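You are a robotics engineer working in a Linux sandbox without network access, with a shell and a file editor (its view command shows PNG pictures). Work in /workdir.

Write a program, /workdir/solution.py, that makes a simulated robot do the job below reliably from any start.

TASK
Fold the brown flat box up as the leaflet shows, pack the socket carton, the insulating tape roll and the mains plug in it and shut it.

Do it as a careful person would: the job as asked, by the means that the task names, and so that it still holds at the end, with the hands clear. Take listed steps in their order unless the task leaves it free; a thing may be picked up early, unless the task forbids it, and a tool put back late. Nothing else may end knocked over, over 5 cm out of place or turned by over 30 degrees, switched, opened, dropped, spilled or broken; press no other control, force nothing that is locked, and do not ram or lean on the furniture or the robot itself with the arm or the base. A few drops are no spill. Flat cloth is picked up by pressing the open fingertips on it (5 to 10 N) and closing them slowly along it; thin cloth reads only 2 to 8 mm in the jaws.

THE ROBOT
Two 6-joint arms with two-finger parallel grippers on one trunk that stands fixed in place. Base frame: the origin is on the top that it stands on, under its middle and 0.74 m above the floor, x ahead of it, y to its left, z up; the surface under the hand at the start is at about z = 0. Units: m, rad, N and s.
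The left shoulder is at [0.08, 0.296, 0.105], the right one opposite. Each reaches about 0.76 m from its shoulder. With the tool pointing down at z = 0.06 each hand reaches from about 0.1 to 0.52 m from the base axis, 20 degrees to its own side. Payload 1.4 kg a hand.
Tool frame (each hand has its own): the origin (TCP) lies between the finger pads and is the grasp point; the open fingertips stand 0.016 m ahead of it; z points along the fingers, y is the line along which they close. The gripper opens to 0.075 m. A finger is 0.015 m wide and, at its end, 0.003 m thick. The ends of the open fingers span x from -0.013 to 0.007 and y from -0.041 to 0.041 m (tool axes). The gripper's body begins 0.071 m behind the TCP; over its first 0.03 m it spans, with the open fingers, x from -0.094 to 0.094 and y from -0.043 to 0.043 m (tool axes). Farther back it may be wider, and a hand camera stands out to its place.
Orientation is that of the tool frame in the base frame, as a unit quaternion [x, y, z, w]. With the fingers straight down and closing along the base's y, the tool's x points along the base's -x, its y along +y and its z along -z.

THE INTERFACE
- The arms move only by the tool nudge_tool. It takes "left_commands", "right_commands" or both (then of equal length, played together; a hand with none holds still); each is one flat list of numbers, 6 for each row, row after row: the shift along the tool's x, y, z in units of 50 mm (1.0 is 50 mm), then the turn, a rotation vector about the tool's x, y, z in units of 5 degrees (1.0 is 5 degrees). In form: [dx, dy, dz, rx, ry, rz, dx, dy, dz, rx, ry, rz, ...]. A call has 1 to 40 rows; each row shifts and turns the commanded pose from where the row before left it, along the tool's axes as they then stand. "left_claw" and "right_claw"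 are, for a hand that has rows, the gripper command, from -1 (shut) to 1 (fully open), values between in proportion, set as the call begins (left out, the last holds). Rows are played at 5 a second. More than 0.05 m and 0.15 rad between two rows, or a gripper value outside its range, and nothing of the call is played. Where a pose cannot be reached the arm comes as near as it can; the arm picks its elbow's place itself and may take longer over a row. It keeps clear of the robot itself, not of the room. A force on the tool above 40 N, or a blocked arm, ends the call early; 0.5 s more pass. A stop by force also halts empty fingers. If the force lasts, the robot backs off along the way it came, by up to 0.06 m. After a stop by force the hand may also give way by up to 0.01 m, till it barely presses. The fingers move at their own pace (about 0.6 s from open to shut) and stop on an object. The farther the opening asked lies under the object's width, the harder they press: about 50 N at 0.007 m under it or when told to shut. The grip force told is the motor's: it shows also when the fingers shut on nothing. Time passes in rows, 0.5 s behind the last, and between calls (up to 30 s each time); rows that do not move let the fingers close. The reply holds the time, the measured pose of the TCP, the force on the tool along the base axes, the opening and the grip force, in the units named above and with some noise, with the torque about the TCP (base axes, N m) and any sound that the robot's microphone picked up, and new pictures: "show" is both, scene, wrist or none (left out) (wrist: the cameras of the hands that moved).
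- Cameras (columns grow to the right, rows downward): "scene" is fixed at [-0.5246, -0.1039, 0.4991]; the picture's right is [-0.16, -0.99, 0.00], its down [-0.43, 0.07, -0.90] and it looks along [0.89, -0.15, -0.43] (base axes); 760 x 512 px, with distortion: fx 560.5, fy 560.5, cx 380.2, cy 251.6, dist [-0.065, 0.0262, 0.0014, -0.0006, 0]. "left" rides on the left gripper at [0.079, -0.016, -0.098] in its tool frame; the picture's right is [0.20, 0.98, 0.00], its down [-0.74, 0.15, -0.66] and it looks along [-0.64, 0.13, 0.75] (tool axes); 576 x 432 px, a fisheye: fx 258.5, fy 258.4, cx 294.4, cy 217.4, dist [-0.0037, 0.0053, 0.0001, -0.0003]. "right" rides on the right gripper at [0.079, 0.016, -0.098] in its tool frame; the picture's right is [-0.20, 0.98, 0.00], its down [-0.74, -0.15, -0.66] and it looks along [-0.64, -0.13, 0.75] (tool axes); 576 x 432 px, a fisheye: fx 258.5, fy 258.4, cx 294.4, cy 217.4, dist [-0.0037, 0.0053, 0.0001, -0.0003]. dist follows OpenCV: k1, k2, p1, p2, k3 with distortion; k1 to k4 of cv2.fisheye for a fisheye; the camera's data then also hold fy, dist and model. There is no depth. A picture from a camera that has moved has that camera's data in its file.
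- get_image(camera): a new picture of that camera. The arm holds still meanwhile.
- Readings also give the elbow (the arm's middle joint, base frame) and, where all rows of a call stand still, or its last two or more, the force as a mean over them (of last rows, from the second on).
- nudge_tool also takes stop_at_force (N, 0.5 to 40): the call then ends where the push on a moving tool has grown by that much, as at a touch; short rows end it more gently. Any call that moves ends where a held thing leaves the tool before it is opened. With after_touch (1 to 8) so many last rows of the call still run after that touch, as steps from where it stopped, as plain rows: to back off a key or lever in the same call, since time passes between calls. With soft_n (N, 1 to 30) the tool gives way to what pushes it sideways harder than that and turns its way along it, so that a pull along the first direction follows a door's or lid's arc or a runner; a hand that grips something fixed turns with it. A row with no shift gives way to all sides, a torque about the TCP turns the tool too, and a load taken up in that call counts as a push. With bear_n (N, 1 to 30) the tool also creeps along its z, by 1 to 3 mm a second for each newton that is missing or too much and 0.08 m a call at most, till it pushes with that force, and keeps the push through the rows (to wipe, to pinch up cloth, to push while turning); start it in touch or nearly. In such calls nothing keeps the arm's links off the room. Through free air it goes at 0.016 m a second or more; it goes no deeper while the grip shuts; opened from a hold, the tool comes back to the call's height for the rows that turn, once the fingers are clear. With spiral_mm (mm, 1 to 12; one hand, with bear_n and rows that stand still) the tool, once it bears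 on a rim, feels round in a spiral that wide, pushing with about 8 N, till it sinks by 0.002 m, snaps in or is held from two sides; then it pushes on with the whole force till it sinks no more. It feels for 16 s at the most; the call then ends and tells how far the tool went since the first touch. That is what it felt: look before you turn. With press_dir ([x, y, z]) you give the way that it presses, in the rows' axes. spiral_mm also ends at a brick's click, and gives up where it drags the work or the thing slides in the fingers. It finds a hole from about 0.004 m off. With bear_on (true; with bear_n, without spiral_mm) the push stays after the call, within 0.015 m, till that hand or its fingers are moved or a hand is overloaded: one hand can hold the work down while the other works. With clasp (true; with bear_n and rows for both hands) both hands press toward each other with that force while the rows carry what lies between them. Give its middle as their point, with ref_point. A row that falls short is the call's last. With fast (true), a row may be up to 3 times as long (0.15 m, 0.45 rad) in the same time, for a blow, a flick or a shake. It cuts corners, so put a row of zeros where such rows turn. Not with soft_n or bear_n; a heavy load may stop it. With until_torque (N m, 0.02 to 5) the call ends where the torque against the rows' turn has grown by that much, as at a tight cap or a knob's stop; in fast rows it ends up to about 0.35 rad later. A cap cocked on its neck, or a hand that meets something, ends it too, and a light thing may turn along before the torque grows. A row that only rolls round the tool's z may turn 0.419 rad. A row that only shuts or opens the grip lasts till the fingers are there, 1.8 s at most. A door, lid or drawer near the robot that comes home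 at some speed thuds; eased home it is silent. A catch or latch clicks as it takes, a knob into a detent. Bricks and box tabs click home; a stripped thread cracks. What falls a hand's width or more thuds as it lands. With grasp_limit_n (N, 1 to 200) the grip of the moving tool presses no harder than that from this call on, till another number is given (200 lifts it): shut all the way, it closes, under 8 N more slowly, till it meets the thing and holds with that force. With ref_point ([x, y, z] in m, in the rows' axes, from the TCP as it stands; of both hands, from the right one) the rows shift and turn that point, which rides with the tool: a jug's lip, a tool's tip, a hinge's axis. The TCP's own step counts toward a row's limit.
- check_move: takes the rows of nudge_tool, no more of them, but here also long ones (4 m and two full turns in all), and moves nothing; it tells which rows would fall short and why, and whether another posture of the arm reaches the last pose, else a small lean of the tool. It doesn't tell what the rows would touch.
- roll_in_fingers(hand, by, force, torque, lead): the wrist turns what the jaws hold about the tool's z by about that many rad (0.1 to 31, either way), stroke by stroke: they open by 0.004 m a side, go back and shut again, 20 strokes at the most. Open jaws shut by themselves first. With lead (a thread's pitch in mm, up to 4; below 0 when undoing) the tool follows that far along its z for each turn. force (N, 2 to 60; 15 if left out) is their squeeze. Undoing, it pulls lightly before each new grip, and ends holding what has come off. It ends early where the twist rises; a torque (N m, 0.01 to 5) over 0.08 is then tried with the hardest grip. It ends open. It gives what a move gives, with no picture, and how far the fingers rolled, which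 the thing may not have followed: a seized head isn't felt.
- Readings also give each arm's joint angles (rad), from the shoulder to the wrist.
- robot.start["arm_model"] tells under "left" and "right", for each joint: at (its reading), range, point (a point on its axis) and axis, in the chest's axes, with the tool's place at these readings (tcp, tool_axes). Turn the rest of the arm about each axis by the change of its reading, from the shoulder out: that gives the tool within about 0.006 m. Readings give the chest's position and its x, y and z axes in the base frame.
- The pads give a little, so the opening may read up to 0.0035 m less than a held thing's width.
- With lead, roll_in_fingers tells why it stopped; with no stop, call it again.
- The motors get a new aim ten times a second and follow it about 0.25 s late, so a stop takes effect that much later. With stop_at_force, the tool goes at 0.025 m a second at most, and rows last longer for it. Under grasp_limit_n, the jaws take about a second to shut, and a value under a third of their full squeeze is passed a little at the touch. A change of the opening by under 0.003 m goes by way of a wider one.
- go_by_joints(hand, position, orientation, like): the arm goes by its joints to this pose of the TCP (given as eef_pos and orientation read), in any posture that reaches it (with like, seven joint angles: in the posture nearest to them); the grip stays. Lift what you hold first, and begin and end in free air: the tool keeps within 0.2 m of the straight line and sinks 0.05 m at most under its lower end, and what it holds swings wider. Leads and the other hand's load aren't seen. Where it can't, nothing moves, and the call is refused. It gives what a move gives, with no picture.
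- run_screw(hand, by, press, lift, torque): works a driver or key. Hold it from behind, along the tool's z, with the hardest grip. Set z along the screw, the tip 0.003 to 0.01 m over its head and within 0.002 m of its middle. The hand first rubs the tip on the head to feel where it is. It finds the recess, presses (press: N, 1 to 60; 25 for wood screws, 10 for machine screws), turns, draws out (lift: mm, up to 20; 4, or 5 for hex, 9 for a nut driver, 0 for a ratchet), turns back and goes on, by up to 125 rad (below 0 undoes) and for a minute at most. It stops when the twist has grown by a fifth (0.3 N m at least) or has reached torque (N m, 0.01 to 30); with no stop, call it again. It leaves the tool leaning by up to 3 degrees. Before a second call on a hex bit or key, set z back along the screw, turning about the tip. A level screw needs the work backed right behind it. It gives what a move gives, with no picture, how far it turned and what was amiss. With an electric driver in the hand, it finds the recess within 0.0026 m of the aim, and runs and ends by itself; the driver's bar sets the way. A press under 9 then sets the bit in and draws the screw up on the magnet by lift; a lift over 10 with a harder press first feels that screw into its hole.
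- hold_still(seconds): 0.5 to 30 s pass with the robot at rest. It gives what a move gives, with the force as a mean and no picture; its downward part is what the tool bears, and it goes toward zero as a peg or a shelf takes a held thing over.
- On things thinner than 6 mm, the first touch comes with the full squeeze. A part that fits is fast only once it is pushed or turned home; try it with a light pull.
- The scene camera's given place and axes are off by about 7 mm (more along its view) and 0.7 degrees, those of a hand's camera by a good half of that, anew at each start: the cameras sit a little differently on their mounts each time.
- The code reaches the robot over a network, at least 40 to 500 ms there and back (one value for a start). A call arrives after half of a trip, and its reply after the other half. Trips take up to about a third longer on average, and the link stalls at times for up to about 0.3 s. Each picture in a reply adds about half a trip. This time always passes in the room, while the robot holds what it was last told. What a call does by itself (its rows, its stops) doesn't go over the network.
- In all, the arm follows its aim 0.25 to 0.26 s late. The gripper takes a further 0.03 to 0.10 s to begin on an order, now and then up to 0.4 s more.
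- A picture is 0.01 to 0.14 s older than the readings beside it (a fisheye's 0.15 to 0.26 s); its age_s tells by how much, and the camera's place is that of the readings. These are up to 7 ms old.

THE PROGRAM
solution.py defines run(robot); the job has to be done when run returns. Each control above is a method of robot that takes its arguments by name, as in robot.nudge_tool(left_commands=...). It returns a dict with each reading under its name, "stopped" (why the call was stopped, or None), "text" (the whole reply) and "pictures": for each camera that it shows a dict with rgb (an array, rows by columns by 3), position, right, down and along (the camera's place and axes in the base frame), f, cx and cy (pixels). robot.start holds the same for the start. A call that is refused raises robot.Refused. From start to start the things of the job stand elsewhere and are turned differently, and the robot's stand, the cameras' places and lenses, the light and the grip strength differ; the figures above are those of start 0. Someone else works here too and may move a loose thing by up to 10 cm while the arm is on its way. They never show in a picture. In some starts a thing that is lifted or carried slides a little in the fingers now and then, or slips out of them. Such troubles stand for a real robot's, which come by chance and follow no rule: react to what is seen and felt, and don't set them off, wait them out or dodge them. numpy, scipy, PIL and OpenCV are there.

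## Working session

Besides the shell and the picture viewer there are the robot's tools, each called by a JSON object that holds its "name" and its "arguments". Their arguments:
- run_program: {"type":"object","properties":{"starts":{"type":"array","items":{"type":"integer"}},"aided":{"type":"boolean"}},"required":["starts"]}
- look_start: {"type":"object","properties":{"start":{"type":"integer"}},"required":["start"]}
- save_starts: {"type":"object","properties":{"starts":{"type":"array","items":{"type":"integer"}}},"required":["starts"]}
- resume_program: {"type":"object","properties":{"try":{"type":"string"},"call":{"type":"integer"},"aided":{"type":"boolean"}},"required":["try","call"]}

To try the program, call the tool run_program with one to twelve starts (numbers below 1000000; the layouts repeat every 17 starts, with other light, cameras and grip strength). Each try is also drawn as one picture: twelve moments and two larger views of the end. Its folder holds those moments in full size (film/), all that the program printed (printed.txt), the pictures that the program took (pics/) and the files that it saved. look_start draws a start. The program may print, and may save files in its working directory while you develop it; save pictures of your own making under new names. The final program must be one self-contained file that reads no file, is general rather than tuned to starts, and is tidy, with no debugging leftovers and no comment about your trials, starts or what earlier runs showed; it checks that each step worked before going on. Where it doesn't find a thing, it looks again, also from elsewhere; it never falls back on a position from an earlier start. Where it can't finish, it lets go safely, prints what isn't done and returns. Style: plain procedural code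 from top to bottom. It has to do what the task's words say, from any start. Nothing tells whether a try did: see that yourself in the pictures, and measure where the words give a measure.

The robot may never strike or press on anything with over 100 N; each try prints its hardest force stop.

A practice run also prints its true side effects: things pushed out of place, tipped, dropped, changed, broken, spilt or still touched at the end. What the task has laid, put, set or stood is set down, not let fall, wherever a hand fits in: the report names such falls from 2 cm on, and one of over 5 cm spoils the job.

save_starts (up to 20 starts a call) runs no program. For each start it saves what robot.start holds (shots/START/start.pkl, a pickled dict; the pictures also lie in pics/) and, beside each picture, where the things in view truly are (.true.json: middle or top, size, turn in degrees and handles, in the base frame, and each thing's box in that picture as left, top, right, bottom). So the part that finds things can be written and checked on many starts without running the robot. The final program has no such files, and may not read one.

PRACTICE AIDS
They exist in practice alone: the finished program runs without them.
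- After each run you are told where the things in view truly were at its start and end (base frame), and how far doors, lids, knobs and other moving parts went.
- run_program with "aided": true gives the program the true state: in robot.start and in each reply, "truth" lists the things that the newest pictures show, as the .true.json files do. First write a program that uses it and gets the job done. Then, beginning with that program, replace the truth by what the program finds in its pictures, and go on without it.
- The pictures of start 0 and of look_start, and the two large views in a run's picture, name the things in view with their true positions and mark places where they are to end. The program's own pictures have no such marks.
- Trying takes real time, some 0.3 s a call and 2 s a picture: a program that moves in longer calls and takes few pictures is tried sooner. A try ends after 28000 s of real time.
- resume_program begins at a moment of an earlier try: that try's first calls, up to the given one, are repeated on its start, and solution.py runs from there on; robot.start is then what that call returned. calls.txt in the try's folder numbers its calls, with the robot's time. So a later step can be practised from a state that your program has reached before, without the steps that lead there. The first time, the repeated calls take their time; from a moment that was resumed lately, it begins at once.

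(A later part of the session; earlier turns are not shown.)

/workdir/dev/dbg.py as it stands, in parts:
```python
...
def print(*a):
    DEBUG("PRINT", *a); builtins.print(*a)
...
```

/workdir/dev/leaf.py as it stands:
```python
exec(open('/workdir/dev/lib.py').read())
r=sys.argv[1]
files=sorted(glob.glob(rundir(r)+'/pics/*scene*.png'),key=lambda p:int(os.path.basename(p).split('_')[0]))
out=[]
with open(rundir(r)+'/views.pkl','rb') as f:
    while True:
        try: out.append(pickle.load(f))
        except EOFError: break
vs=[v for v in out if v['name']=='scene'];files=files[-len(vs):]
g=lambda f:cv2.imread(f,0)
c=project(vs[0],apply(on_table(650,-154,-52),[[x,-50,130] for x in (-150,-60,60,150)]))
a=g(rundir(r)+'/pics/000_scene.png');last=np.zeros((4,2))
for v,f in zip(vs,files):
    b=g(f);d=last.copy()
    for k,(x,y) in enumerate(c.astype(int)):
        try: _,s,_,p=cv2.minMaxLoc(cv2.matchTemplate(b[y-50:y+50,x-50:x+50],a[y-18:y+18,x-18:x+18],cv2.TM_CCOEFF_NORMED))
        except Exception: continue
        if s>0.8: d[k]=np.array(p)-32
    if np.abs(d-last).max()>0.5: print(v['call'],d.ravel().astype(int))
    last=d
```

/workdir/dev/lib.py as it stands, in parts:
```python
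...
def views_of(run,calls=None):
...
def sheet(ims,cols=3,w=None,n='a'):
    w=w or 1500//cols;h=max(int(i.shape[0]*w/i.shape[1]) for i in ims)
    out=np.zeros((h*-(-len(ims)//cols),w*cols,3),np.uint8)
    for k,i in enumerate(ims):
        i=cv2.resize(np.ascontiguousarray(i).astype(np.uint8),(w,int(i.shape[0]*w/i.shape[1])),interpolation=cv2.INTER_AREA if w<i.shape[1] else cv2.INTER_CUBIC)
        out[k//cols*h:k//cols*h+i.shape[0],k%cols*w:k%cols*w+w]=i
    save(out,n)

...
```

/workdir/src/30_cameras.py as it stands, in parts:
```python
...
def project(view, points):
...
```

{"name": "run_program", "arguments": {"starts": [0,51,5695,5491,47,48,50,33], "aided": true}}

```text
start 0: the program ran to its end; ended at 1009 s after 478 calls; force stops 0; side effects: none; picture: runs/096_start0/film.png
truly, at the start (base frame, m): brown flat box middle [0.294, -0.321, 0.002], turned -137.0 degrees; socket carton middle [0.055, -0.102, 0.013], turned 111.0 degrees; brown flat box inside top [0.295, -0.322, 0.003], turned -137.0 degrees; insulating tape roll middle [0.526, -0.588, 0.009], turned 90.0 degrees; mains plug middle [0.586, -0.346, 0.01], turned 153.0 degrees; brown flat box left back ear middle [0.435, -0.304, 0.002], turned to 0.0 degrees (shut 90.0, open 0.0); brown flat box left side middle [0.378, -0.243, 0.002], turned to 0.0 degrees (shut 90.0, open 0.0); brown flat box back wall middle [0.352, -0.382, 0.002], turned to -0.0 degrees (shut 90.0, open 0.0); brown flat box left lid wing middle [0.483, -0.372, 0.002], turned to 0.0 degrees (shut 90.0, open 0.0); brown flat box left front ear middle [0.319, -0.18, 0.002], turned to -0.0 degrees (shut 90.0, open 0.0); brown flat box lid middle [0.405, -0.44, 0.002], turned to -0.0 degrees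 (shut 90.0, open 0.0); brown flat box front wall middle [0.237, -0.259, 0.002], turned to -0.0 degrees (shut 90.0, open 0.0); brown flat box wall top middle [0.219, -0.24, 0.002], turned to -0.0 degrees (shut 90.0, open 0.0); brown flat box lid flap middle [0.456, -0.495, 0.002], turned to 0.0 degrees (shut 90.0, open 0.0); brown flat box right back ear middle [0.268, -0.46, 0.002], turned to 0.0 degrees (shut 90.0, open 0.0); brown flat box inner wall middle [0.202, -0.221, 0.002], turned to 0.0 degrees (shut 90.0, open 0.0)
truly, at the end (base frame, m): brown flat box middle [0.319, -0.104, 0.002], turned 22.0 degrees; brown flat box wall top middle [0.341, -0.158, 0.047], turned to 81.5 degrees (shut 90.0, open 0.0); brown flat box front wall middle [0.342, -0.161, 0.024], turned to 89.4 degrees (shut 90.0, open 0.0); brown flat box inner wall middle [0.34, -0.155, 0.025], turned to 97.5 degrees (shut 90.0, open 0.0); brown flat box lid flap middle [0.338, -0.151, 0.028], turned to 86.5 degrees (shut 90.0, open 0.0); brown flat box left lid wing middle [0.236, -0.133, 0.03], turned to 87.7 degrees (shut 90.0, open 0.0); brown flat box left side middle [0.234, -0.139, 0.024], turned to 90.0 degrees (shut 90.0, open 0.0); brown flat box lid middle [0.316, -0.098, 0.046], turned to 93.1 degrees (shut 90.0, open 0.0); brown flat box left back ear middle [0.236, -0.075, 0.024], turned to 89.7 degrees (shut 90.0, open 0.0); brown flat box right side middle [0.404, -0.07, 0.024], turned to 89.9 degrees (shut 90.0, open 0.0); brown flat box back wall middle [0.295, -0.046, 0.024], turned to 87.2 degrees (shut 90.0, open 0.0); leaflet middle [0.649, -0.157, 0.133], turned -52.0 degrees
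truly, parts that move: brown flat box left back ear turns from 90 (shut) to 0 (open) degrees: 0 at the start, -6.1 to 157.6 on the way, 89.7 at the end; brown flat box left side turns from 90 (shut) to 0 (open) degrees: 0 at the start, 0 to 137.4 on the way, 90 at the end; brown flat box back wall turns from 90 (shut) to 0 (open) degrees: -0 at the start, -0.3 to 90.9 on the way, 87.2 at the end; brown flat box left lid wing turns from 90 (shut) to 0 (open) degrees: 0 at the start, 0 to 154.5 on the way, 87.7 at the end; brown flat box left front ear turns from 90 (shut) to 0 (open) degrees: -0 at the start, -6.1 to 143.6 on the way, 89.6 at the end; brown flat box lid turns from 90 (shut) to 0 (open) degrees: -0 at the start, -0.5 to 93.1 on the way, 93.1 at the end; brown flat box front wall turns from 90 (shut) to 0 (open) degrees: -0 at the start, -0.1 to 90.8 on the way, 89.4 at the end; brown flat box wall top turns from 90 (shut) to 0 (open) degrees: -0 at the start, -0 to 100.4 on the way, 81.5 at the end
The box is folded, packed and shut.

start 51: the program ran to its end; ended at 1067 s after 505 calls; force stops 0; side effects: none; picture: runs/096_start51/film.png
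truly, at the start (base frame, m): brown flat box middle [0.294, -0.321, 0.002], turned -137.0 degrees; socket carton middle [0.055, -0.102, 0.013], turned 111.0 degrees; brown flat box inside top [0.295, -0.322, 0.003], turned -137.0 degrees; insulating tape roll middle [0.526, -0.588, 0.009], turned 90.0 degrees; mains plug middle [0.586, -0.346, 0.01], turned 153.0 degrees; brown flat box left back ear middle [0.435, -0.304, 0.002], turned to 0.0 degrees (shut 90.0, open 0.0); brown flat box left side middle [0.378, -0.243, 0.002], turned to 0.0 degrees (shut 90.0, open 0.0); brown flat box back wall middle [0.352, -0.382, 0.002], turned to -0.0 degrees (shut 90.0, open 0.0); brown flat box left lid wing middle [0.483, -0.372, 0.002], turned to 0.0 degrees (shut 90.0, open 0.0); brown flat box left front ear middle [0.319, -0.18, 0.002], turned to -0.0 degrees (shut 90.0, open 0.0); brown flat box lid middle [0.405, -0.44, 0.002], turned to -0.0 degrees (shut 90.0, open 0.0); brown flat box front wall middle [0.237, -0.259, 0.002], turned to -0.0 degrees (shut 90.0, open 0.0); brown flat box wall top middle [0.219, -0.24, 0.002], turned to -0.0 degrees (shut 90.0, open 0.0); brown flat box lid flap middle [0.456, -0.495, 0.002], turned to 0.0 degrees (shut 90.0, open 0.0); brown flat box right back ear middle [0.268, -0.46, 0.002], turned to 0.0 degrees (shut 90.0, open 0.0); brown flat box inner wall middle [0.202, -0.221, 0.002], turned to 0.0 degrees (shut 90.0, open 0.0)
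truly, at the end (base frame, m): brown flat box middle [0.312, -0.108, 0.002], turned 22.0 degrees; brown flat box wall top middle [0.334, -0.162, 0.047], turned to 83.6 degrees (shut 90.0, open 0.0); brown flat box front wall middle [0.335, -0.165, 0.024], turned to 89.4 degrees (shut 90.0, open 0.0); brown flat box inner wall middle [0.333, -0.159, 0.025], turned to 95.5 degrees (shut 90.0, open 0.0); brown flat box lid flap middle [0.331, -0.155, 0.028], turned to 86.4 degrees (shut 90.0, open 0.0); brown flat box left lid wing middle [0.229, -0.137, 0.03], turned to 87.7 degrees (shut 90.0, open 0.0); brown flat box left side middle [0.227, -0.142, 0.024], turned to 89.9 degrees (shut 90.0, open 0.0); brown flat box lid middle [0.309, -0.101, 0.046], turned to 93.1 degrees (shut 90.0, open 0.0); brown flat box right side middle [0.397, -0.074, 0.024], turned to 89.8 degrees (shut 90.0, open 0.0); brown flat box back wall middle [0.289, -0.05, 0.024], turned to 87.2 degrees (shut 90.0, open 0.0); leaflet middle [0.641, -0.144, 0.133], turned -53.0 degrees
truly, parts that move: brown flat box left back ear turns from 90 (shut) to 0 (open) degrees: 0 at the start, -8.6 to 160.4 on the way, 89.5 at the end; brown flat box left side turns from 90 (shut) to 0 (open) degrees: 0 at the start, 0 to 138.6 on the way, 89.9 at the end; brown flat box back wall turns from 90 (shut) to 0 (open) degrees: -0 at the start, -0.3 to 90.8 on the way, 87.2 at the end; brown flat box left lid wing turns from 90 (shut) to 0 (open) degrees: 0 at the start, 0 to 155.2 on the way, 87.7 at the end; brown flat box left front ear turns from 90 (shut) to 0 (open) degrees: -0 at the start, -8.6 to 147 on the way, 89.6 at the end; brown flat box lid turns from 90 (shut) to 0 (open) degrees: -0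 at the start, -0.6 to 93.1 on the way, 93.1 at the end; brown flat box front wall turns from 90 (shut) to 0 (open) degrees: -0 at the start, -0.1 to 91.3 on the way, 89.4 at the end; brown flat box wall top turns from 90 (shut) to 0 (open) degrees: -0 at the start, -0 to 109 on the way, 83.6 at the end
The box is folded, packed and shut.

start 5695: the program ran to its end; ended at 1062 s after 491 calls; force stops 0; side effects: none; picture: runs/096_start5695/film.png
truly, at the start (base frame, m): brown flat box middle [0.294, -0.321, 0.002], turned -137.0 degrees; socket carton middle [0.055, -0.102, 0.013], turned 111.0 degrees; brown flat box inside top [0.295, -0.322, 0.003], turned -137.0 degrees; insulating tape roll middle [0.526, -0.588, 0.009], turned 90.0 degrees; mains plug middle [0.586, -0.346, 0.01], turned 153.0 degrees; brown flat box left back ear middle [0.435, -0.304, 0.002], turned to 0.0 degrees (shut 90.0, open 0.0); brown flat box left side middle [0.378, -0.243, 0.002], turned to 0.0 degrees (shut 90.0, open 0.0); brown flat box back wall middle [0.352, -0.382, 0.002], turned to -0.0 degrees (shut 90.0, open 0.0); brown flat box left lid wing middle [0.483, -0.372, 0.002], turned to 0.0 degrees (shut 90.0, open 0.0); brown flat box left front ear middle [0.319, -0.18, 0.002], turned to -0.0 degrees (shut 90.0, open 0.0); brown flat box lid middle [0.405, -0.44, 0.002], turned to -0.0 degrees (shut 90.0, open 0.0); brown flat box front wall middle [0.237, -0.259, 0.002], turned to -0.0 degrees (shut 90.0, open 0.0); brown flat box wall top middle [0.219, -0.24, 0.002], turned to -0.0 degrees (shut 90.0, open 0.0); brown flat box lid flap middle [0.456, -0.495, 0.002], turned to 0.0 degrees (shut 90.0, open 0.0); brown flat box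 right back ear middle [0.268, -0.46, 0.002], turned to 0.0 degrees (shut 90.0, open 0.0); brown flat box inner wall middle [0.202, -0.221, 0.002], turned to 0.0 degrees (shut 90.0, open 0.0)
truly, at the end (base frame, m): brown flat box middle [0.31, -0.106, 0.002], turned 23.0 degrees; brown flat box wall top middle [0.332, -0.16, 0.047], turned to 81.9 degrees (shut 90.0, open 0.0); brown flat box front wall middle [0.334, -0.163, 0.024], turned to 89.4 degrees (shut 90.0, open 0.0); brown flat box inner wall middle [0.331, -0.157, 0.025], turned to 97.1 degrees (shut 90.0, open 0.0); brown flat box lid flap middle [0.329, -0.152, 0.028], turned to 86.5 degrees (shut 90.0, open 0.0); brown flat box left lid wing middle [0.227, -0.135, 0.03], turned to 87.7 degrees (shut 90.0, open 0.0); brown flat box left side middle [0.225, -0.141, 0.024], turned to 89.8 degrees (shut 90.0, open 0.0); brown flat box lid middle [0.307, -0.099, 0.046], turned to 93.1 degrees (shut 90.0, open 0.0); brown flat box right side middle [0.394, -0.071, 0.024], turned to 89.8 degrees (shut 90.0, open 0.0); brown flat box back wall middle [0.286, -0.048, 0.024], turned to 87.2 degrees (shut 90.0, open 0.0); leaflet middle [0.644, -0.147, 0.133], turned -53.0 degrees
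truly, parts that move: brown flat box left back ear turns from 90 (shut) to 0 (open) degrees: 0 at the start, -12.5 to 152.9 on the way, 89.4 at the end; brown flat box left side turns from 90 (shut) to 0 (open) degrees: 0 at the start, 0 to 140.4 on the way, 89.8 at the end; brown flat box back wall turns from 90 (shut) to 0 (open) degrees: -0 at the start, -0.4 to 90.7 on the way, 87.2 at the end; brown flat box left lid wing turns from 90 (shut) to 0 (open) degrees: 0 at the start, 0 to 155.3 on the way, 87.7 at the end; brown flat box left front ear turns from 90 (shut) to 0 (open) degrees: -0 at the start, -12.5 to 144.6 on the way, 89.6 at the end; brown flat box lid turns from 90 (shut) to 0 (open) degrees: -0 at the start, -2.8 to 93.1 on the way, 93.1 at the end; brown flat box front wall turns from 90 (shut) to 0 (open) degrees: -0 at the start, -0.1 to 90.8 on the way, 89.4 at the end; brown flat box wall top turns from 90 (shut) to 0 (open) degrees: -0 at the start, -0 to 106.7 on the way, 81.9 at the end
The box is folded, packed and shut.

start 5491: the program ran to its end; ended at 1062 s after 495 calls; force stops 0; side effects: none; picture: runs/096_start5491/film.png
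truly, at the start (base frame, m): brown flat box middle [0.294, -0.321, 0.002], turned -137.0 degrees; socket carton middle [0.055, -0.102, 0.013], turned 111.0 degrees; brown flat box inside top [0.295, -0.322, 0.003], turned -137.0 degrees; insulating tape roll middle [0.526, -0.588, 0.009], turned 90.0 degrees; mains plug middle [0.586, -0.346, 0.01], turned 153.0 degrees; brown flat box left back ear middle [0.435, -0.304, 0.002], turned to 0.0 degrees (shut 90.0, open 0.0); brown flat box left side middle [0.378, -0.243, 0.002], turned to 0.0 degrees (shut 90.0, open 0.0); brown flat box back wall middle [0.352, -0.382, 0.002], turned to -0.0 degrees (shut 90.0, open 0.0); brown flat box left lid wing middle [0.483, -0.372, 0.002], turned to 0.0 degrees (shut 90.0, open 0.0); brown flat box left front ear middle [0.319, -0.18, 0.002], turned to -0.0 degrees (shut 90.0, open 0.0); brown flat box lid middle [0.405, -0.44, 0.002], turned to -0.0 degrees (shut 90.0, open 0.0); brown flat box front wall middle [0.237, -0.259, 0.002], turned to -0.0 degrees (shut 90.0, open 0.0); brown flat box wall top middle [0.219, -0.24, 0.002], turned to -0.0 degrees (shut 90.0, open 0.0); brown flat box lid flap middle [0.456, -0.495, 0.002], turned to 0.0 degrees (shut 90.0, open 0.0); brown flat box right back ear middle [0.268, -0.46, 0.002], turned to 0.0 degrees (shut 90.0, open 0.0); brown flat box inner wall middle [0.202, -0.221, 0.002], turned to 0.0 degrees (shut 90.0, open 0.0)
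truly, at the end (base frame, m): brown flat box middle [0.31, -0.094, 0.002], turned 22.0 degrees; brown flat box inside top [0.309, -0.093, 0.003], turned 22.0 degrees; brown flat box wall top middle [0.332, -0.149, 0.047], turned to 81.2 degrees (shut 90.0, open 0.0); brown flat box front wall middle [0.333, -0.152, 0.024], turned to 89.4 degrees (shut 90.0, open 0.0); brown flat box inner wall middle [0.33, -0.145, 0.025], turned to 97.8 degrees (shut 90.0, open 0.0); brown flat box lid flap middle [0.329, -0.141, 0.026], turned to 85.6 degrees (shut 90.0, open 0.0); brown flat box lid middle [0.307, -0.088, 0.045], turned to 94.1 degrees (shut 90.0, open 0.0); brown flat box left side middle [0.225, -0.129, 0.024], turned to 89.8 degrees (shut 90.0, open 0.0); brown flat box left lid wing middle [0.227, -0.123, 0.029], turned to 87.6 degrees (shut 90.0, open 0.0); brown flat box right side middle [0.394, -0.06, 0.024], turned to 89.8 degrees (shut 90.0, open 0.0); brown flat box back wall middle [0.286, -0.036, 0.024], turned to 87.3 degrees (shut 90.0, open 0.0); leaflet middle [0.646, -0.191, 0.133], turned -44.0 degrees
truly, parts that move: brown flat box left back ear turns from 90 (shut) to 0 (open) degrees: 0 at the start, -8.6 to 156 on the way, 89.4 at the end; brown flat box left side turns from 90 (shut) to 0 (open) degrees: 0 at the start, 0 to 138.6 on the way, 89.8 at the end; brown flat box back wall turns from 90 (shut) to 0 (open) degrees: -0 at the start, -0.4 to 90.7 on the way, 87.3 at the end; brown flat box left lid wing turns from 90 (shut) to 0 (open) degrees: 0 at the start, -0.3 to 155.3 on the way, 87.6 at the end; brown flat box left front ear turns from 90 (shut) to 0 (open) degrees: -0 at the start, -8.6 to 142.2 on the way, 89.6 at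 the end; brown flat box lid turns from 90 (shut) to 0 (open) degrees: -0 at the start, -0.5 to 94.1 on the way, 94.1 at the end; brown flat box front wall turns from 90 (shut) to 0 (open) degrees: -0 at the start, -0.1 to 90.9 on the way, 89.4 at the end; brown flat box wall top turns from 90 (shut) to 0 (open) degrees: -0 at the start, -0 to 101.8 on the way, 81.2 at the end
The box is folded, packed and shut.

start 47: the program ran to its end; ended at 983 s after 476 calls; force stops 0; side effects: none; picture: runs/096_start47/film.png
truly, at the start (base frame, m): brown flat box middle [0.319, -0.14, 0.002], turned 98.0 degrees; socket carton middle [0.152, -0.427, 0.013], turned -103.0 degrees; brown flat box inside top [0.318, -0.14, 0.003], turned 98.0 degrees; insulating tape roll middle [0.301, 0.176, 0.009], turned 9.0 degrees; mains plug middle [0.132, 0.037, 0.01], turned 124.0 degrees; brown flat box left front ear middle [0.422, -0.24, 0.002], turned to -0.0 degrees (shut 90.0, open 0.0); brown flat box left side middle [0.336, -0.253, 0.002], turned to 0.0 degrees (shut 90.0, open 0.0); brown flat box left back ear middle [0.253, -0.265, 0.002], turned to 0.0 degrees (shut 90.0, open 0.0); brown flat box front wall middle [0.403, -0.128, 0.002], turned to -0.0 degrees (shut 90.0, open 0.0); brown flat box wall top middle [0.428, -0.124, 0.002], turned to -0.0 degrees (shut 90.0, open 0.0); brown flat box inner wall middle [0.454, -0.12, 0.002], turned to -0.0 degrees (shut 90.0, open 0.0); brown flat box back wall middle [0.236, -0.152, 0.002], turned to -0.0 degrees (shut 90.0, open 0.0); brown flat box left lid wing middle [0.17, -0.266, 0.002], turned to 0.0 degrees (shut 90.0, open 0.0); brown flat box lid middle [0.158, -0.163, 0.002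], turned to -0.0 degrees (shut 90.0, open 0.0); brown flat box right front ear middle [0.389, -0.015, 0.002], turned to -0.0 degrees (shut 90.0, open 0.0); brown flat box right side middle [0.303, -0.027, 0.002], turned to 0.0 degrees (shut 90.0, open 0.0)
truly, at the end (base frame, m): brown flat box middle [0.305, -0.116, 0.002], turned 20.0 degrees; brown flat box inside top [0.304, -0.114, 0.003], turned 20.0 degrees; brown flat box wall top middle [0.324, -0.171, 0.047], turned to 81.1 degrees (shut 90.0, open 0.0); brown flat box front wall middle [0.325, -0.174, 0.024], turned to 89.4 degrees (shut 90.0, open 0.0); brown flat box inner wall middle [0.323, -0.168, 0.025], turned to 97.8 degrees (shut 90.0, open 0.0); brown flat box lid flap middle [0.321, -0.163, 0.027], turned to 86.2 degrees (shut 90.0, open 0.0); brown flat box left lid wing middle [0.221, -0.141, 0.029], turned to 87.7 degrees (shut 90.0, open 0.0); brown flat box left side middle [0.218, -0.147, 0.024], turned to 89.8 degrees (shut 90.0, open 0.0); brown flat box lid middle [0.302, -0.109, 0.046], turned to 93.3 degrees (shut 90.0, open 0.0); brown flat box right lid wing middle [0.386, -0.082, 0.029], turned to 87.7 degrees (shut 90.0, open 0.0); brown flat box right side middle [0.391, -0.085, 0.024], turned to 89.8 degrees (shut 90.0, open 0.0); brown flat box back wall middle [0.284, -0.057, 0.024], turned to 87.2 degrees (shut 90.0, open 0.0)
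truly, parts that move: brown flat box left front ear turns from 90 (shut) to 0 (open) degrees: -0 at the start, -10.3 to 143.3 on the way, 89.6 at the end; brown flat box left side turns from 90 (shut) to 0 (open) degrees: 0 at the start, 0 to 139.4 on the way, 89.8 at the end; brown flat box left back ear turns from 90 (shut) to 0 (open) degrees: 0 at the start, -10.3 to 155.4 on the way, 89.4 at the end; brown flat box front wall turns from 90 (shut) to 0 (open) degrees: -0 at the start, -0.1 to 91.1 on the way, 89.4 at the end; brown flat box wall top turns from 90 (shut) to 0 (open) degrees: -0 at the start, -0 to 105.9 on the way, 81.1 at the end; brown flat box inner wall turns from 90 (shut) to 0 (open) degrees: -0 at the start, -0.5 to 111 on the way, 97.8 at the end; brown flat box back wall turns from 90 (shut) to 0 (open) degrees: -0 at the start, -0.5 to 90.8 on the way, 87.2 at the end; brown flat box left lid wing turns from 90 (shut) to 0 (open) degrees: 0 at the start, -0.2 to 154.9 on the way, 87.7 at the end
The box is folded, packed and shut.

start 48: the program ran to its end; ended at 1061 s after 497 calls; force stops 0; side effects: none; picture: runs/096_start48/film.png
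truly, at the start (base frame, m): brown flat box middle [0.207, -0.06, 0.002], turned 110.0 degrees; socket carton middle [0.289, -0.295, 0.013], turned -96.0 degrees; brown flat box inside top [0.206, -0.06, 0.003], turned 110.0 degrees; insulating tape roll middle [0.224, 0.177, 0.009], turned -60.0 degrees; mains plug middle [0.088, 0.125, 0.01], turned -6.0 degrees; brown flat box left front ear middle [0.328, -0.137, 0.002], turned to -0.0 degrees (shut 90.0, open 0.0); brown flat box left side middle [0.246, -0.167, 0.002], turned to 0.0 degrees (shut 90.0, open 0.0); brown flat box left back ear middle [0.167, -0.195, 0.002], turned to 0.0 degrees (shut 90.0, open 0.0); brown flat box right front ear middle [0.25, 0.077, 0.002], turned to -0.0 degrees (shut 90.0, open 0.0); brown flat box wall top middle [0.311, -0.022, 0.002], turned to -0.0 degrees (shut 90.0, open 0.0); brown flat box front wall middle [0.286, -0.031, 0.002], turned to -0.0 degrees (shut 90.0, open 0.0); brown flat box inner wall middle [0.335, -0.014, 0.002], turned to 0.0 degrees (shut 90.0, open 0.0); brown flat box left lid wing middle [0.086, -0.213, 0.002], turned to 0.0 degrees (shut 90.0, open 0.0); brown flat box right side middle [0.168, 0.048, 0.002], turned to 0.0 degrees (shut 90.0, open 0.0); brown flat box back wall middle [0.128, -0.088, 0.002], turned to -0.0 degrees (shut 90.0, open 0.0); brown flat box lid middle [0.054, -0.115, 0.002], turned to -0.0 degrees (shut 90.0, open 0.0)
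truly, at the end (base frame, m): brown flat box middle [0.316, -0.105, 0.002], turned 23.0 degrees; brown flat box inside top [0.315, -0.103, 0.003], turned 23.0 degrees; brown flat box wall top middle [0.339, -0.159, 0.047], turned to 81.9 degrees (shut 90.0, open 0.0); brown flat box front wall middle [0.34, -0.162, 0.024], turned to 89.4 degrees (shut 90.0, open 0.0); brown flat box inner wall middle [0.337, -0.155, 0.025], turned to 97.1 degrees (shut 90.0, open 0.0); brown flat box lid flap middle [0.335, -0.151, 0.028], turned to 86.4 degrees (shut 90.0, open 0.0); brown flat box left lid wing middle [0.233, -0.135, 0.03], turned to 87.7 degrees (shut 90.0, open 0.0); brown flat box left side middle [0.231, -0.141, 0.024], turned to 89.8 degrees (shut 90.0, open 0.0); brown flat box lid middle [0.313, -0.098, 0.046], turned to 93.1 degrees (shut 90.0, open 0.0); brown flat box right lid wing middle [0.395, -0.067, 0.03], turned to 87.6 degrees (shut 90.0, open 0.0); brown flat box right side middle [0.4, -0.069, 0.024], turned to 89.8 degrees (shut 90.0, open 0.0); brown flat box back wall middle [0.291, -0.047, 0.024], turned to 87.2 degrees (shut 90.0, open 0.0)
truly, parts that move: brown flat box left front ear turns from 90 (shut) to 0 (open) degrees: -0 at the start, -9.8 to 142.8 on the way, 89.6 at the end; brown flat box left side turns from 90 (shut) to 0 (open) degrees: 0 at the start, 0 to 139.1 on the way, 89.8 at the end; brown flat box left back ear turns from 90 (shut) to 0 (open) degrees: 0 at the start, -9.8 to 155 on the way, 89.4 at the end; brown flat box right front ear turns from 90 (shut) to 0 (open) degrees: -0 at the start, -12.8 to 140.4 on the way, 89.6 at the end; brown flat box wall top turns from 90 (shut) to 0 (open) degrees: -0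 at the start, -0 to 107.1 on the way, 81.9 at the end; brown flat box front wall turns from 90 (shut) to 0 (open) degrees: -0 at the start, -0.1 to 90.6 on the way, 89.4 at the end; brown flat box inner wall turns from 90 (shut) to 0 (open) degrees: 0 at the start, -0.1 to 109.6 on the way, 97.1 at the end; brown flat box left lid wing turns from 90 (shut) to 0 (open) degrees: 0 at the start, 0 to 155.1 on the way, 87.7 at the end
The box is folded, packed and shut.

start 50: the program ran to its end; ended at 1111 s after 504 calls; force stops 0; side effects: none; picture: runs/096_start50/film.png
truly, at the start (base frame, m): brown flat box middle [0.221, 0.243, 0.002], turned 66.0 degrees; socket carton middle [0.254, 0.011, 0.013], turned -166.0 degrees; brown flat box inside top [0.219, 0.244, 0.003], turned 66.0 degrees; insulating tape roll middle [0.204, 0.557, 0.009], turned 116.0 degrees; mains plug middle [0.046, 0.576, 0.01], turned 100.0 degrees; brown flat box right front ear middle [0.346, 0.313, 0.002], turned to -0.0 degrees (shut 90.0, open 0.0); brown flat box inner wall middle [0.345, 0.189, 0.002], turned to -0.0 degrees (shut 90.0, open 0.0); brown flat box wall top middle [0.322, 0.199, 0.002], turned to -0.0 degrees (shut 90.0, open 0.0); brown flat box front wall middle [0.298, 0.209, 0.002], turned to -0.0 degrees (shut 90.0, open 0.0); brown flat box right side middle [0.266, 0.348, 0.002], turned to 0.0 degrees (shut 90.0, open 0.0); brown flat box right back ear middle [0.189, 0.381, 0.002], turned to 0.0 degrees (shut 90.0, open 0.0); brown flat box left front ear middle [0.255, 0.104, 0.002], turned to -0.0 degrees (shut 90.0, open 0.0); brown flat box back wall middle [0.143, 0.277, 0.002], turned to -0.0 degrees (shut 90.0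, open 0.0); brown flat box left side middle [0.175, 0.138, 0.002], turned to 0.0 degrees (shut 90.0, open 0.0); brown flat box left back ear middle [0.099, 0.172, 0.002], turned to 0.0 degrees (shut 90.0, open 0.0); brown flat box lid middle [0.071, 0.308, 0.002], turned to -0.0 degrees (shut 90.0, open 0.0)
truly, at the end (base frame, m): brown flat box middle [0.31, -0.113, 0.002], turned 22.0 degrees; brown flat box inside top [0.31, -0.111, 0.003], turned 22.0 degrees; brown flat box wall top middle [0.332, -0.167, 0.047], turned to 83.3 degrees (shut 90.0, open 0.0); brown flat box front wall middle [0.333, -0.171, 0.024], turned to 89.4 degrees (shut 90.0, open 0.0); brown flat box inner wall middle [0.331, -0.164, 0.025], turned to 95.7 degrees (shut 90.0, open 0.0); brown flat box lid flap middle [0.329, -0.16, 0.027], turned to 86.0 degrees (shut 90.0, open 0.0); brown flat box left side middle [0.225, -0.147, 0.024], turned to 89.8 degrees (shut 90.0, open 0.0); brown flat box left lid wing middle [0.227, -0.141, 0.029], turned to 87.6 degrees (shut 90.0, open 0.0); brown flat box lid middle [0.308, -0.106, 0.046], turned to 93.5 degrees (shut 90.0, open 0.0); brown flat box right lid wing middle [0.39, -0.076, 0.029], turned to 87.6 degrees (shut 90.0, open 0.0); brown flat box right side middle [0.396, -0.079, 0.024], turned to 89.8 degrees (shut 90.0, open 0.0); brown flat box back wall middle [0.287, -0.055, 0.024], turned to 87.2 degrees (shut 90.0, open 0.0)
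truly, parts that move: brown flat box right front ear turns from 90 (shut) to 0 (open) degrees: -0 at the start, -11.3 to 139.9 on the way, 89.6 at the end; brown flat box inner wall turns from 90 (shut) to 0 (open) degrees: -0 at the start, -1.5 to 109 on the way, 95.7 at the end; brown flat box wall top turns from 90 (shut) to 0 (open) degrees: -0 at the start, -0 to 100.1 on the way, 83.3 at the end; brown flat box front wall turns from 90 (shut) to 0 (open) degrees: -0 at the start, -0.1 to 90.6 on the way, 89.4 at the end; brown flat box right side turns from 90 (shut) to 0 (open) degrees: 0 at the start, 0 to 139.8 on the way, 89.8 at the end; brown flat box right back ear turns from 90 (shut) to 0 (open) degrees: 0 at the start, -11.2 to 157.1 on the way, 92.9 at the end; brown flat box left front ear turns from 90 (shut) to 0 (open) degrees: -0 at the start, -9.5 to 147.6 on the way, 89.6 at the end; brown flat box back wall turns from 90 (shut) to 0 (open) degrees: -0 at the start, -0.3 to 90.7 on the way, 87.2 at the end
The box is folded, packed and shut.

start 33: the program ran to its end; ended at 1124 s after 492 calls; force stops 0; side effects: none; picture: runs/096_start33/film.png
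truly, at the start (base frame, m): brown flat box middle [0.221, 0.243, 0.002], turned 66.0 degrees; socket carton middle [0.254, 0.011, 0.013], turned -166.0 degrees; brown flat box inside top [0.219, 0.244, 0.003], turned 66.0 degrees; insulating tape roll middle [0.204, 0.557, 0.009], turned 116.0 degrees; mains plug middle [0.046, 0.576, 0.01], turned 100.0 degrees; brown flat box right front ear middle [0.346, 0.313, 0.002], turned to -0.0 degrees (shut 90.0, open 0.0); brown flat box inner wall middle [0.345, 0.189, 0.002], turned to -0.0 degrees (shut 90.0, open 0.0); brown flat box wall top middle [0.322, 0.199, 0.002], turned to -0.0 degrees (shut 90.0, open 0.0); brown flat box front wall middle [0.298, 0.209, 0.002], turned to -0.0 degrees (shut 90.0, open 0.0); brown flat box right side middle [0.266, 0.348, 0.002], turned to 0.0 degrees (shut 90.0, open 0.0); brown flat box right back ear middle [0.189, 0.381, 0.002], turned to 0.0 degrees (shut 90.0, open 0.0); brown flat box left front ear middle [0.255, 0.104, 0.002], turned to -0.0 degrees (shut 90.0, open 0.0); brown flat box back wall middle [0.143, 0.277, 0.002], turned to -0.0 degrees (shut 90.0, open 0.0); brown flat box left side middle [0.175, 0.138, 0.002], turned to 0.0 degrees (shut 90.0, open 0.0); brown flat box left back ear middle [0.099, 0.172, 0.002], turned to 0.0 degrees (shut 90.0, open 0.0); brown flat box lid middle [0.071, 0.308, 0.002], turned to -0.0 degrees (shut 90.0, open 0.0)
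truly, at the end (base frame, m): brown flat box middle [0.305, -0.112, 0.002], turned 21.0 degrees; brown flat box inside top [0.304, -0.111, 0.003], turned 21.0 degrees; brown flat box wall top middle [0.326, -0.167, 0.047], turned to 84.3 degrees (shut 90.0, open 0.0); brown flat box front wall middle [0.327, -0.17, 0.024], turned to 89.4 degrees (shut 90.0, open 0.0); brown flat box inner wall middle [0.325, -0.163, 0.025], turned to 94.7 degrees (shut 90.0, open 0.0); brown flat box lid flap middle [0.323, -0.159, 0.027], turned to 86.1 degrees (shut 90.0, open 0.0); brown flat box left lid wing middle [0.222, -0.14, 0.029], turned to 87.7 degrees (shut 90.0, open 0.0); brown flat box left side middle [0.22, -0.146, 0.024], turned to 89.8 degrees (shut 90.0, open 0.0); brown flat box lid middle [0.302, -0.106, 0.046], turned to 93.5 degrees (shut 90.0, open 0.0); brown flat box right lid wing middle [0.385, -0.076, 0.029], turned to 87.7 degrees (shut 90.0, open 0.0); brown flat box right side middle [0.39, -0.079, 0.024], turned to 89.8 degrees (shut 90.0, open 0.0); brown flat box back wall middle [0.282, -0.054, 0.024], turned to 87.2 degrees (shut 90.0, open 0.0)
truly, parts that move: brown flat box right front ear turns from 90 (shut) to 0 (open) degrees: -0 at the start, -11.3 to 143.4 on the way, 89.6 at the end; brown flat box inner wall turns from 90 (shut) to 0 (open) degrees: -0 at the start, -1.6 to 109.5 on the way, 94.7 at the end; brown flat box wall top turns from 90 (shut) to 0 (open) degrees: -0 at the start, -0 to 103.2 on the way, 84.3 at the end; brown flat box front wall turns from 90 (shut) to 0 (open) degrees: -0 at the start, -0.1 to 90.6 on the way, 89.4 at the end; brown flat box right side turns from 90 (shut) to 0 (open) degrees: 0 at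 the start, 0 to 139.8 on the way, 89.8 at the end; brown flat box right back ear turns from 90 (shut) to 0 (open) degrees: 0 at the start, -11.2 to 155.1 on the way, 92.2 at the end; brown flat box left front ear turns from 90 (shut) to 0 (open) degrees: -0 at the start, -0.1 to 148.2 on the way, 89.6 at the end; brown flat box back wall turns from 90 (shut) to 0 (open) degrees: -0 at the start, -0.3 to 90.7 on the way, 87.2 at the end
The box is folded, packed and shut.
```

```bash
cd /workdir && ./sm 096; ./nm 096 | cut -c1-190; for r in 096_start5491 096_start51 096_start5695; do echo $r; python3 dev/leaf.py $r; done; grep -E '^MARK' runs/096_start5491/log.txt | awk '{printf "%s %s; ", $2,$(NF-2)}'; ./sec 096_start5491 'prepare|pack' 130 | grep -E '^(drag|blank|carry|MARK|   ~|   !|survey|gauge)'
```

```text
096_start0:  | The box is folded, packed and shut.  end 478 t 1009.0
096_start33: crease_front(1,) 225 crease_front(2,) 247  | The box is folded, packed and shut.  end 492 t 1123.8
096_start47:  | The box is folded, packed and shut.  end 476 t 982.8
096_start48:  | The box is folded, packed and shut.  end 497 t 1061.0
096_start50: fold_side(-1, 1) 170 crease_front(1,) 257  | The box is folded, packed and shut.  end 504 t 1111.1
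096_start51: fold_ears(1,) 229  | The box is folded, packed and shut.  end 505 t 1067.3
096_start5491:  | The box is folded, packed and shut.  end 495 t 1062.0
096_start5695: fold_ears(1,) 216  | The box is folded, packed and shut.  end 491 t 1062.0
096_start0 drags 4 carries 4 unseen 0 tucks 1 milk 1 press 0 puts l[56 -0 5.6] r[6 -2 14.1] r[-56 -2 9.3] 
096_start33 drags 2 carries 4 unseen 0 tucks 1 milk 1 press 0 puts r[-56 1 8.4] l[-2 0 7.1] l[53 -0 7.2] 
096_start47 drags 1 carries 5 unseen 0 tucks 1 milk 1 press 0 puts r[-56 0 12.7] l[-2 -1 7.4] l[54 -1 6.1] 
096_start48 drags 2 carries 6 unseen 1 tucks 1 milk 1 press 0 puts r[-58 -0 6.6] l[-1 -0 8.8] l[54 1 8.0] 
096_start50 drags 3 carries 4 unseen 0 tucks 1 milk 1 press 0 puts r[-58 -0 7.1] l[-2 -0 4.9] l[53 -1 6.2] 
096_start51 drags 5 carries 4 unseen 0 tucks 1 milk 1 press 0 puts l[57 -1 6.7] r[3 -2 12.7] r[-53 -0 10.6] 
096_start5491 drags 4 carries 4 unseen 0 tucks 2 milk 1 press 0 puts l[56 -1 7.5] r[2 -2 10.0] r[-55 -3 10.1] 
096_start5695 drags 4 carries 4 unseen 0 tucks 1 milk 1 press 0 puts l[53 -0 6.2] r[5 -2 11.1] r[-54 -1 9.6] 
096_start5491
80 [-3 -1 -2 -1 -1 -1  0  0]
89 [-4 -2 -3 -1 -1 -1  0 -1]
162 [ -4  -2  -3  -1  -1  -1 -15 -27]
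314 [-4 -2 -3 -1 -1 -1  6 -9]
096_start51
80 [0 0 4 0 2 0 1 0]
89 [0 0 5 0 3 0 1 0]
173 [ 0  0  4 -1  3  0  1  0]
238 [0 0 5 0 3 0 1 0]
250 [ 0  0 13  3 15  3  1  0]
096_start5695
78 [ 0  0  0  0  2 -1  1  0]
87 [ 0  0  0  0  3 -1  1  0]
236 [ 0  0  0  0 16  8 17  8]
prepare(0,) 0; fold_side(1, 142; fold_side(-1, 164; fold_ears(0,) 186; turn_box(0,) 218; crease_front(0,) 229; lock_front(0,) 267; raise_lid(0,) 301; fold_tab('right 316; fold_tab('left 331; fold_tab('flap', 346; pack(0,) 362; shut(0,) 435; end 495; MARK prepare(0,) 0 t 0.0
blank [ 315. -315. -138.] 0.95 [ 294. -321. -137.]
blank [ 315. -315. -138.] 0.95 [ 294. -321. -137.]
survey 18 views llllllrrrrrrrrrslr
gauge [-15.   -7.2  -1.3]
carry socket carton left [  41.8 -105.1    7.9] [-0.5 -0.2 -0.8] 56 off [-0.1 -0.5  2.4]
   ~ 55 socket carton [0.055, -0.101, 0.013] -> [0.262, 0.197, 0.049] 16
   ~ 56 socket carton [0.262, 0.197, 0.049] -> [0.238, 0.34, 0.049] 1
   ~ 57 socket carton [0.238, 0.34, 0.049] -> [0.238, 0.341, 0.013] 1
   ! 64 [('left hand would fall short', 'row 4, 5, 6, 7, 8, 9, 10, 11, 12, 13, 14, 15, 16, 17, 18, 19, 20, 21, 22, 23, 24, 25, 26,
   ! 65 [('right hand would fall short', "row 36 (row 36: the arm would meet the robot's body; short by 0.005 m and 0.0 rad; no cl
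   ~ 68 brown flat box [0.294, -0.321, 0.002] -> [0.292, -0.205, 0.002] 
drag [-12.1 137.1 -55. ] 6
blank [ 280. -210. -180.] 0.89 [ 279.7 -212.2  179.7]
   ~ 77 brown flat box [0.292, -0.205, 0.002] -> [0.276, -0.101, 0.002] 
drag [-18.3 128.3 -55. ] 11.0
blank [ 265. -110.  141.] 0.96 [ 266.1 -107.9  140.7]
   ~ 86 brown flat box [0.276, -0.101, 0.002] -> [0.254, -0.009, 0.002] 
drag [-16.2 118.6 -55. ] 16.0
blank [245. -15. 105.] 0.87 [246.3 -15.4 102.7]
   ~ 95 brown flat box [0.254, -0.009, 0.002] -> [0.263, 0.019, 0.002] 
drag [  9.6  28.8 -28.8] 21.0
blank [255.  10.  87.] 0.87 [255.9  12.4  87.7]
blank [255.  10.  87.] 0.87 [255.9  12.4  87.7]
blank [255.  15.  90.] 0.86 [255.9  12.4  87.7]
survey 19 views llllllrrrrrrrrrslrlllllllrrrrrrrrrslr
gauge [-5.  -5.7 -0.9]
MARK pack(0,) 362 t 822.8
   ~ 363 brown flat box [0.316, -0.163, 0.002] -> [0.302, 0.002, 0.003] 1
carry socket carton left [237.  338.5   4. ] [ 0.  0. -1.] 34 off [ 1.9 -1.7  1.4]
   ~ 382 socket carton [0.238, 0.342, 0.013] -> [0.293, 0.248, 0.064] 1
   ~ 383 socket carton [0.293, 0.248, 0.064] -> [0.302, 0.061, 0.07] 
   ~ 384 socket carton [0.302, 0.061, 0.07] -> [0.301, 0.06, 0.017] 
carry tape roll right [ 514.6 -605.5    6.8] [ 0.3 -0.3 -0.9] 57 off [-0.9  1.1 -2.1]
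   ~ 402 insulating tape roll [0.525, -0.589, 0.009] -> [0.361, -0.157, 0.063] 1
   ~ 403 insulating tape roll [0.361, -0.157, 0.063] -> [0.306, 0.003, 0.07] 1
   ~ 404 insulating tape roll [0.306, 0.003, 0.07] -> [0.305, 0.003, 0.017] 1
carry mains plug right [ 583.7 -365.7    6.8] [ 0.4 -0.2 -0.9] 36 off [-1.   0.9 -3.2]
   ~ 422 mains plug [0.585, -0.347, 0.011] -> [0.412, -0.17, 0.063] 1
   ~ 423 mains plug [0.412, -0.17, 0.063] -> [0.295, -0.049, 0.072] 1
   ~ 424 mains plug [0.295, -0.049, 0.072] -> [0.296, -0.049, 0.019] 1
```

```bash
cd /workdir && cat > /tmp/a.py <<'E'
exec(open('/workdir/dev/lib.py').read())
vs=[v for v in views_of('096_start5491',[61,62,63,71,80,89,139,140,141,215,216,217,226,227,228,264,265,266]) if v['name']=='scene']
print([v['call'] for v in vs])
ims=[]
for v in vs:
    im=v['raw'].copy();c=project(v,np.array([250.,-50,30])).astype(int)
    im=im[max(c[1]-110,0):c[1]+110,max(c[0]-170,0):c[0]+170];ims.append(im)
sheet(ims[:1]+ims[2:4]+ims[-3:],3,480)
E
python3 /tmp/a.py
```

```text
[71, 80, 89, 140, 216, 227, 265]
```

View /workdir/v/a.png

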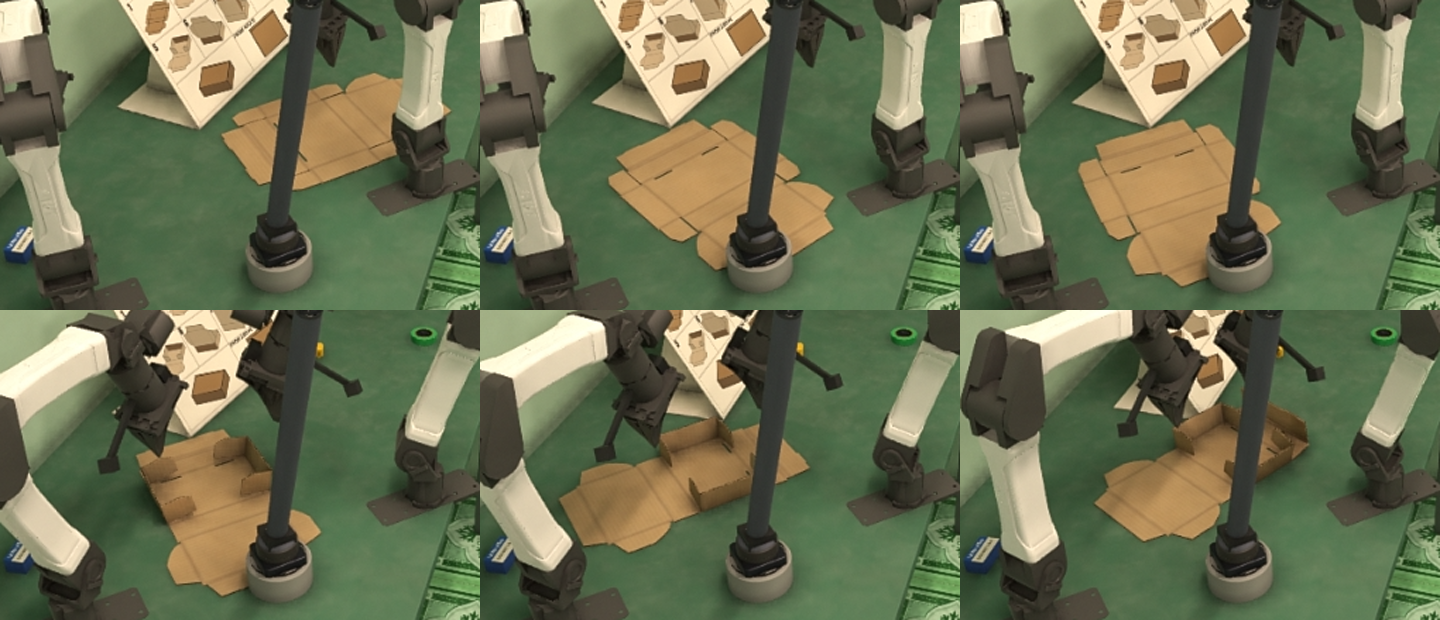

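```bash
cd /workdir && cat > /tmp/a.py <<'E'
exec(open('/workdir/dev/lib.py').read())
v=views_of('096_start5491',[216])[0]
c=project(v,np.array([250.,-50,30])).astype(int);o=np.array([max(c[0]-170,0),max(c[1]-110,0)])
for p in ((280,291),(248,272),(313,272)):
    t=o+np.array(p)/1.41
    print(least_squares(lambda q:project(v,np.r_[q,0])-t,[0.,0.]).x)
E
python3 /tmp/a.py; ./sec 096_start33 crease 150 | head -40;  ./sec 096_start50 'crease_front.0' 150 | head -12
```

```text
[-50.77  17.72]
[10.62 43.45]
[-40.41 -43.63]
MARK crease_front(0,) 203 t 457.6
207 push l[-22 -78 -1.3] F[-4 5 23] o0.0 r[-11 -145 21.9] F[-0 -5 0] o34.1 | Rs=84  
208 lift r[-9 -122 68.2] F[2 -2 0] o34.1 |   
211 push l[-22 -79 -1.1] F[-4 6 22] o0.0 r[-10 -145 21.4] F[1 -8 -1] o34.2 |   
212 lift r[-12 -124 63.9] F[2 -3 -1] o34.1 | wt=2  
215 under r[-9 -144 18.0] F[3 -16 1] o34.0 | iw=-2  
219 creased l[-22 -79 -1.1] F[-3 6 22] o0.0 r[-17 -165 46.8] F[-1 3 -4] o24.0 |   
225 fit [282.8 -37.1   0.4] err [-0.9 -2.2 -0.3] fw=4(0) wt=-4(2) iw=-2(-2)
MARK crease_front(1,) 225 t 498.6
229 push l[-23 -78 -2.7] F[-4 5 23] o0.0 r[-11 -136 29.7] F[-4 5 2] o34.1 |   
230 lift r[-9 -122 69.0] F[-1 1 -2] o34.1 |   
233 push l[-23 -78 -2.5] F[-2 5 24] o0.0 r[-12 -145 21.8] F[-5 -3 2] o34.1 |   
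234 lift r[-9 -122 69.6] F[5 -5 -2] o34.1 |   
237 under r[-9 -144 18.2] F[1 -15 2] o34.3 |   
241 creased l[-23 -78 -2.4] F[-3 7 23] o0.0 r[-17 -164 46.8] F[5 -4 -1] o23.9 |   
247 fit [283.  -36.8   0.7] err [-1.7 -1.9 -0. ] fw=4(0) wt=-2(2) iw=-4(-1)
MARK crease_front(2,) 247 t 540.9
251 push l[-24 -76 -5.8] F[-4 7 24] o0.0 r[-11 -145 22.8] F[1 -11 0] o34.2 |   
252 lift r[-10 -123 65.2] F[-3 3 0] o34.0 | wt=6  
255 push l[-24 -76 -5.8] F[-4 6 24] o0.0 r[-10 -136 27.6] F[-2 1 1] o34.2 | wt=13 iw=4  
256 lift r[-8 -128 53.5] F[3 -4 -4] o34.3 | wt=40 iw=13  
259 under r[-9 -129 26.0] F[3 -2 -1] o33.7 | wt=18 iw=2  
261 pinch r[-5 -128 19.9] F[-1 -1 0] o2.1 | wt=30 iw=12  
262 72 l[-24 -77 -5.6] F[-3 7 23] o0.0 r[-5 -121 24.1] F[-6 -1 14] o2.4 | wt=28 iw=43  
   ~ 265 brown flat box [0.285, -0.038, 0.002] -> [0.29, -0.122, 0.002] 
265 slid r[-6 -126 24.1] F[3 -2 -1] o2.0 | fw=2 wt=22 iw=25  
267 (34, 32) r[-4 -117 26.9] F[2 -11 5] o2.0 | fw=-0 wt=33 iw=32  
268 (52, 38) r[-4 -105 29.9] F[1 -10 6] o2.0 | wt=50 iw=40  
269 (75, 38) r[-5 -94 28.4] F[-2 -9 4] o2.0 | wt=75 iw=37  
270 (97, 38) r[-6 -84 23.4] F[0 -8 3] o2.0 | wt=101 iw=34  
272 back r[-5 -112 30.7] F[1 1 0] o2.0 | wt=60 iw=21  
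275 41 l[-24 36 -6.0] F[-2 9 24] o0.0 r[-4 -89 57.8] F[4 -2 -2] o2.0 | fw=37 wt=58 iw=16  
278 creased l[-24 35 -6.0] F[-1 9 23] o0.0 r[-13 -97 86.7] F[-3 -2 -3] o24.3 | fw=15 iw=19  
284 fit [ 290.3 -124.5   16.6] err [-1.  -0.6  0.8] fw=17(15) wt=69(59) iw=8(19)
MARK crease_front(0,) 235 t 513.5
239 push l[-23 -76 -3.1] F[-4 7 23] o0.0 r[-9 -136 29.1] F[-2 0 2] o34.0 | Rs=84 off [1. 3. 0.] 
240 lift r[-8 -122 67.8] F[1 -2 -1] o34.0 |  off [1. 3. 0.] 
243 push l[-23 -77 -2.4] F[-4 6 23] o0.0 r[-11 -137 29.0] F[-2 -2 2] o34.0 |  off [1. 3. 0.] 
244 lift r[-9 -121 69.6] F[-3 2 0] o34.0 |  off [1. 3. 0.] 
247 under r[-6 -144 18.1] F[2 -14 1] o34.2 |  off [1. 3. 0.] 
251 creased l[-23 -77 -2.0] F[-3 6 23] o0.0 r[-13 -164 45.8] F[-3 5 -4] o24.5 |  off [1. 3. 0.] 
257 fit [282.4 -37.8   0.9] err [-1.2 -2.9 -0.4] fw=0(0) wt=2(0) iw=-2(-0)
```

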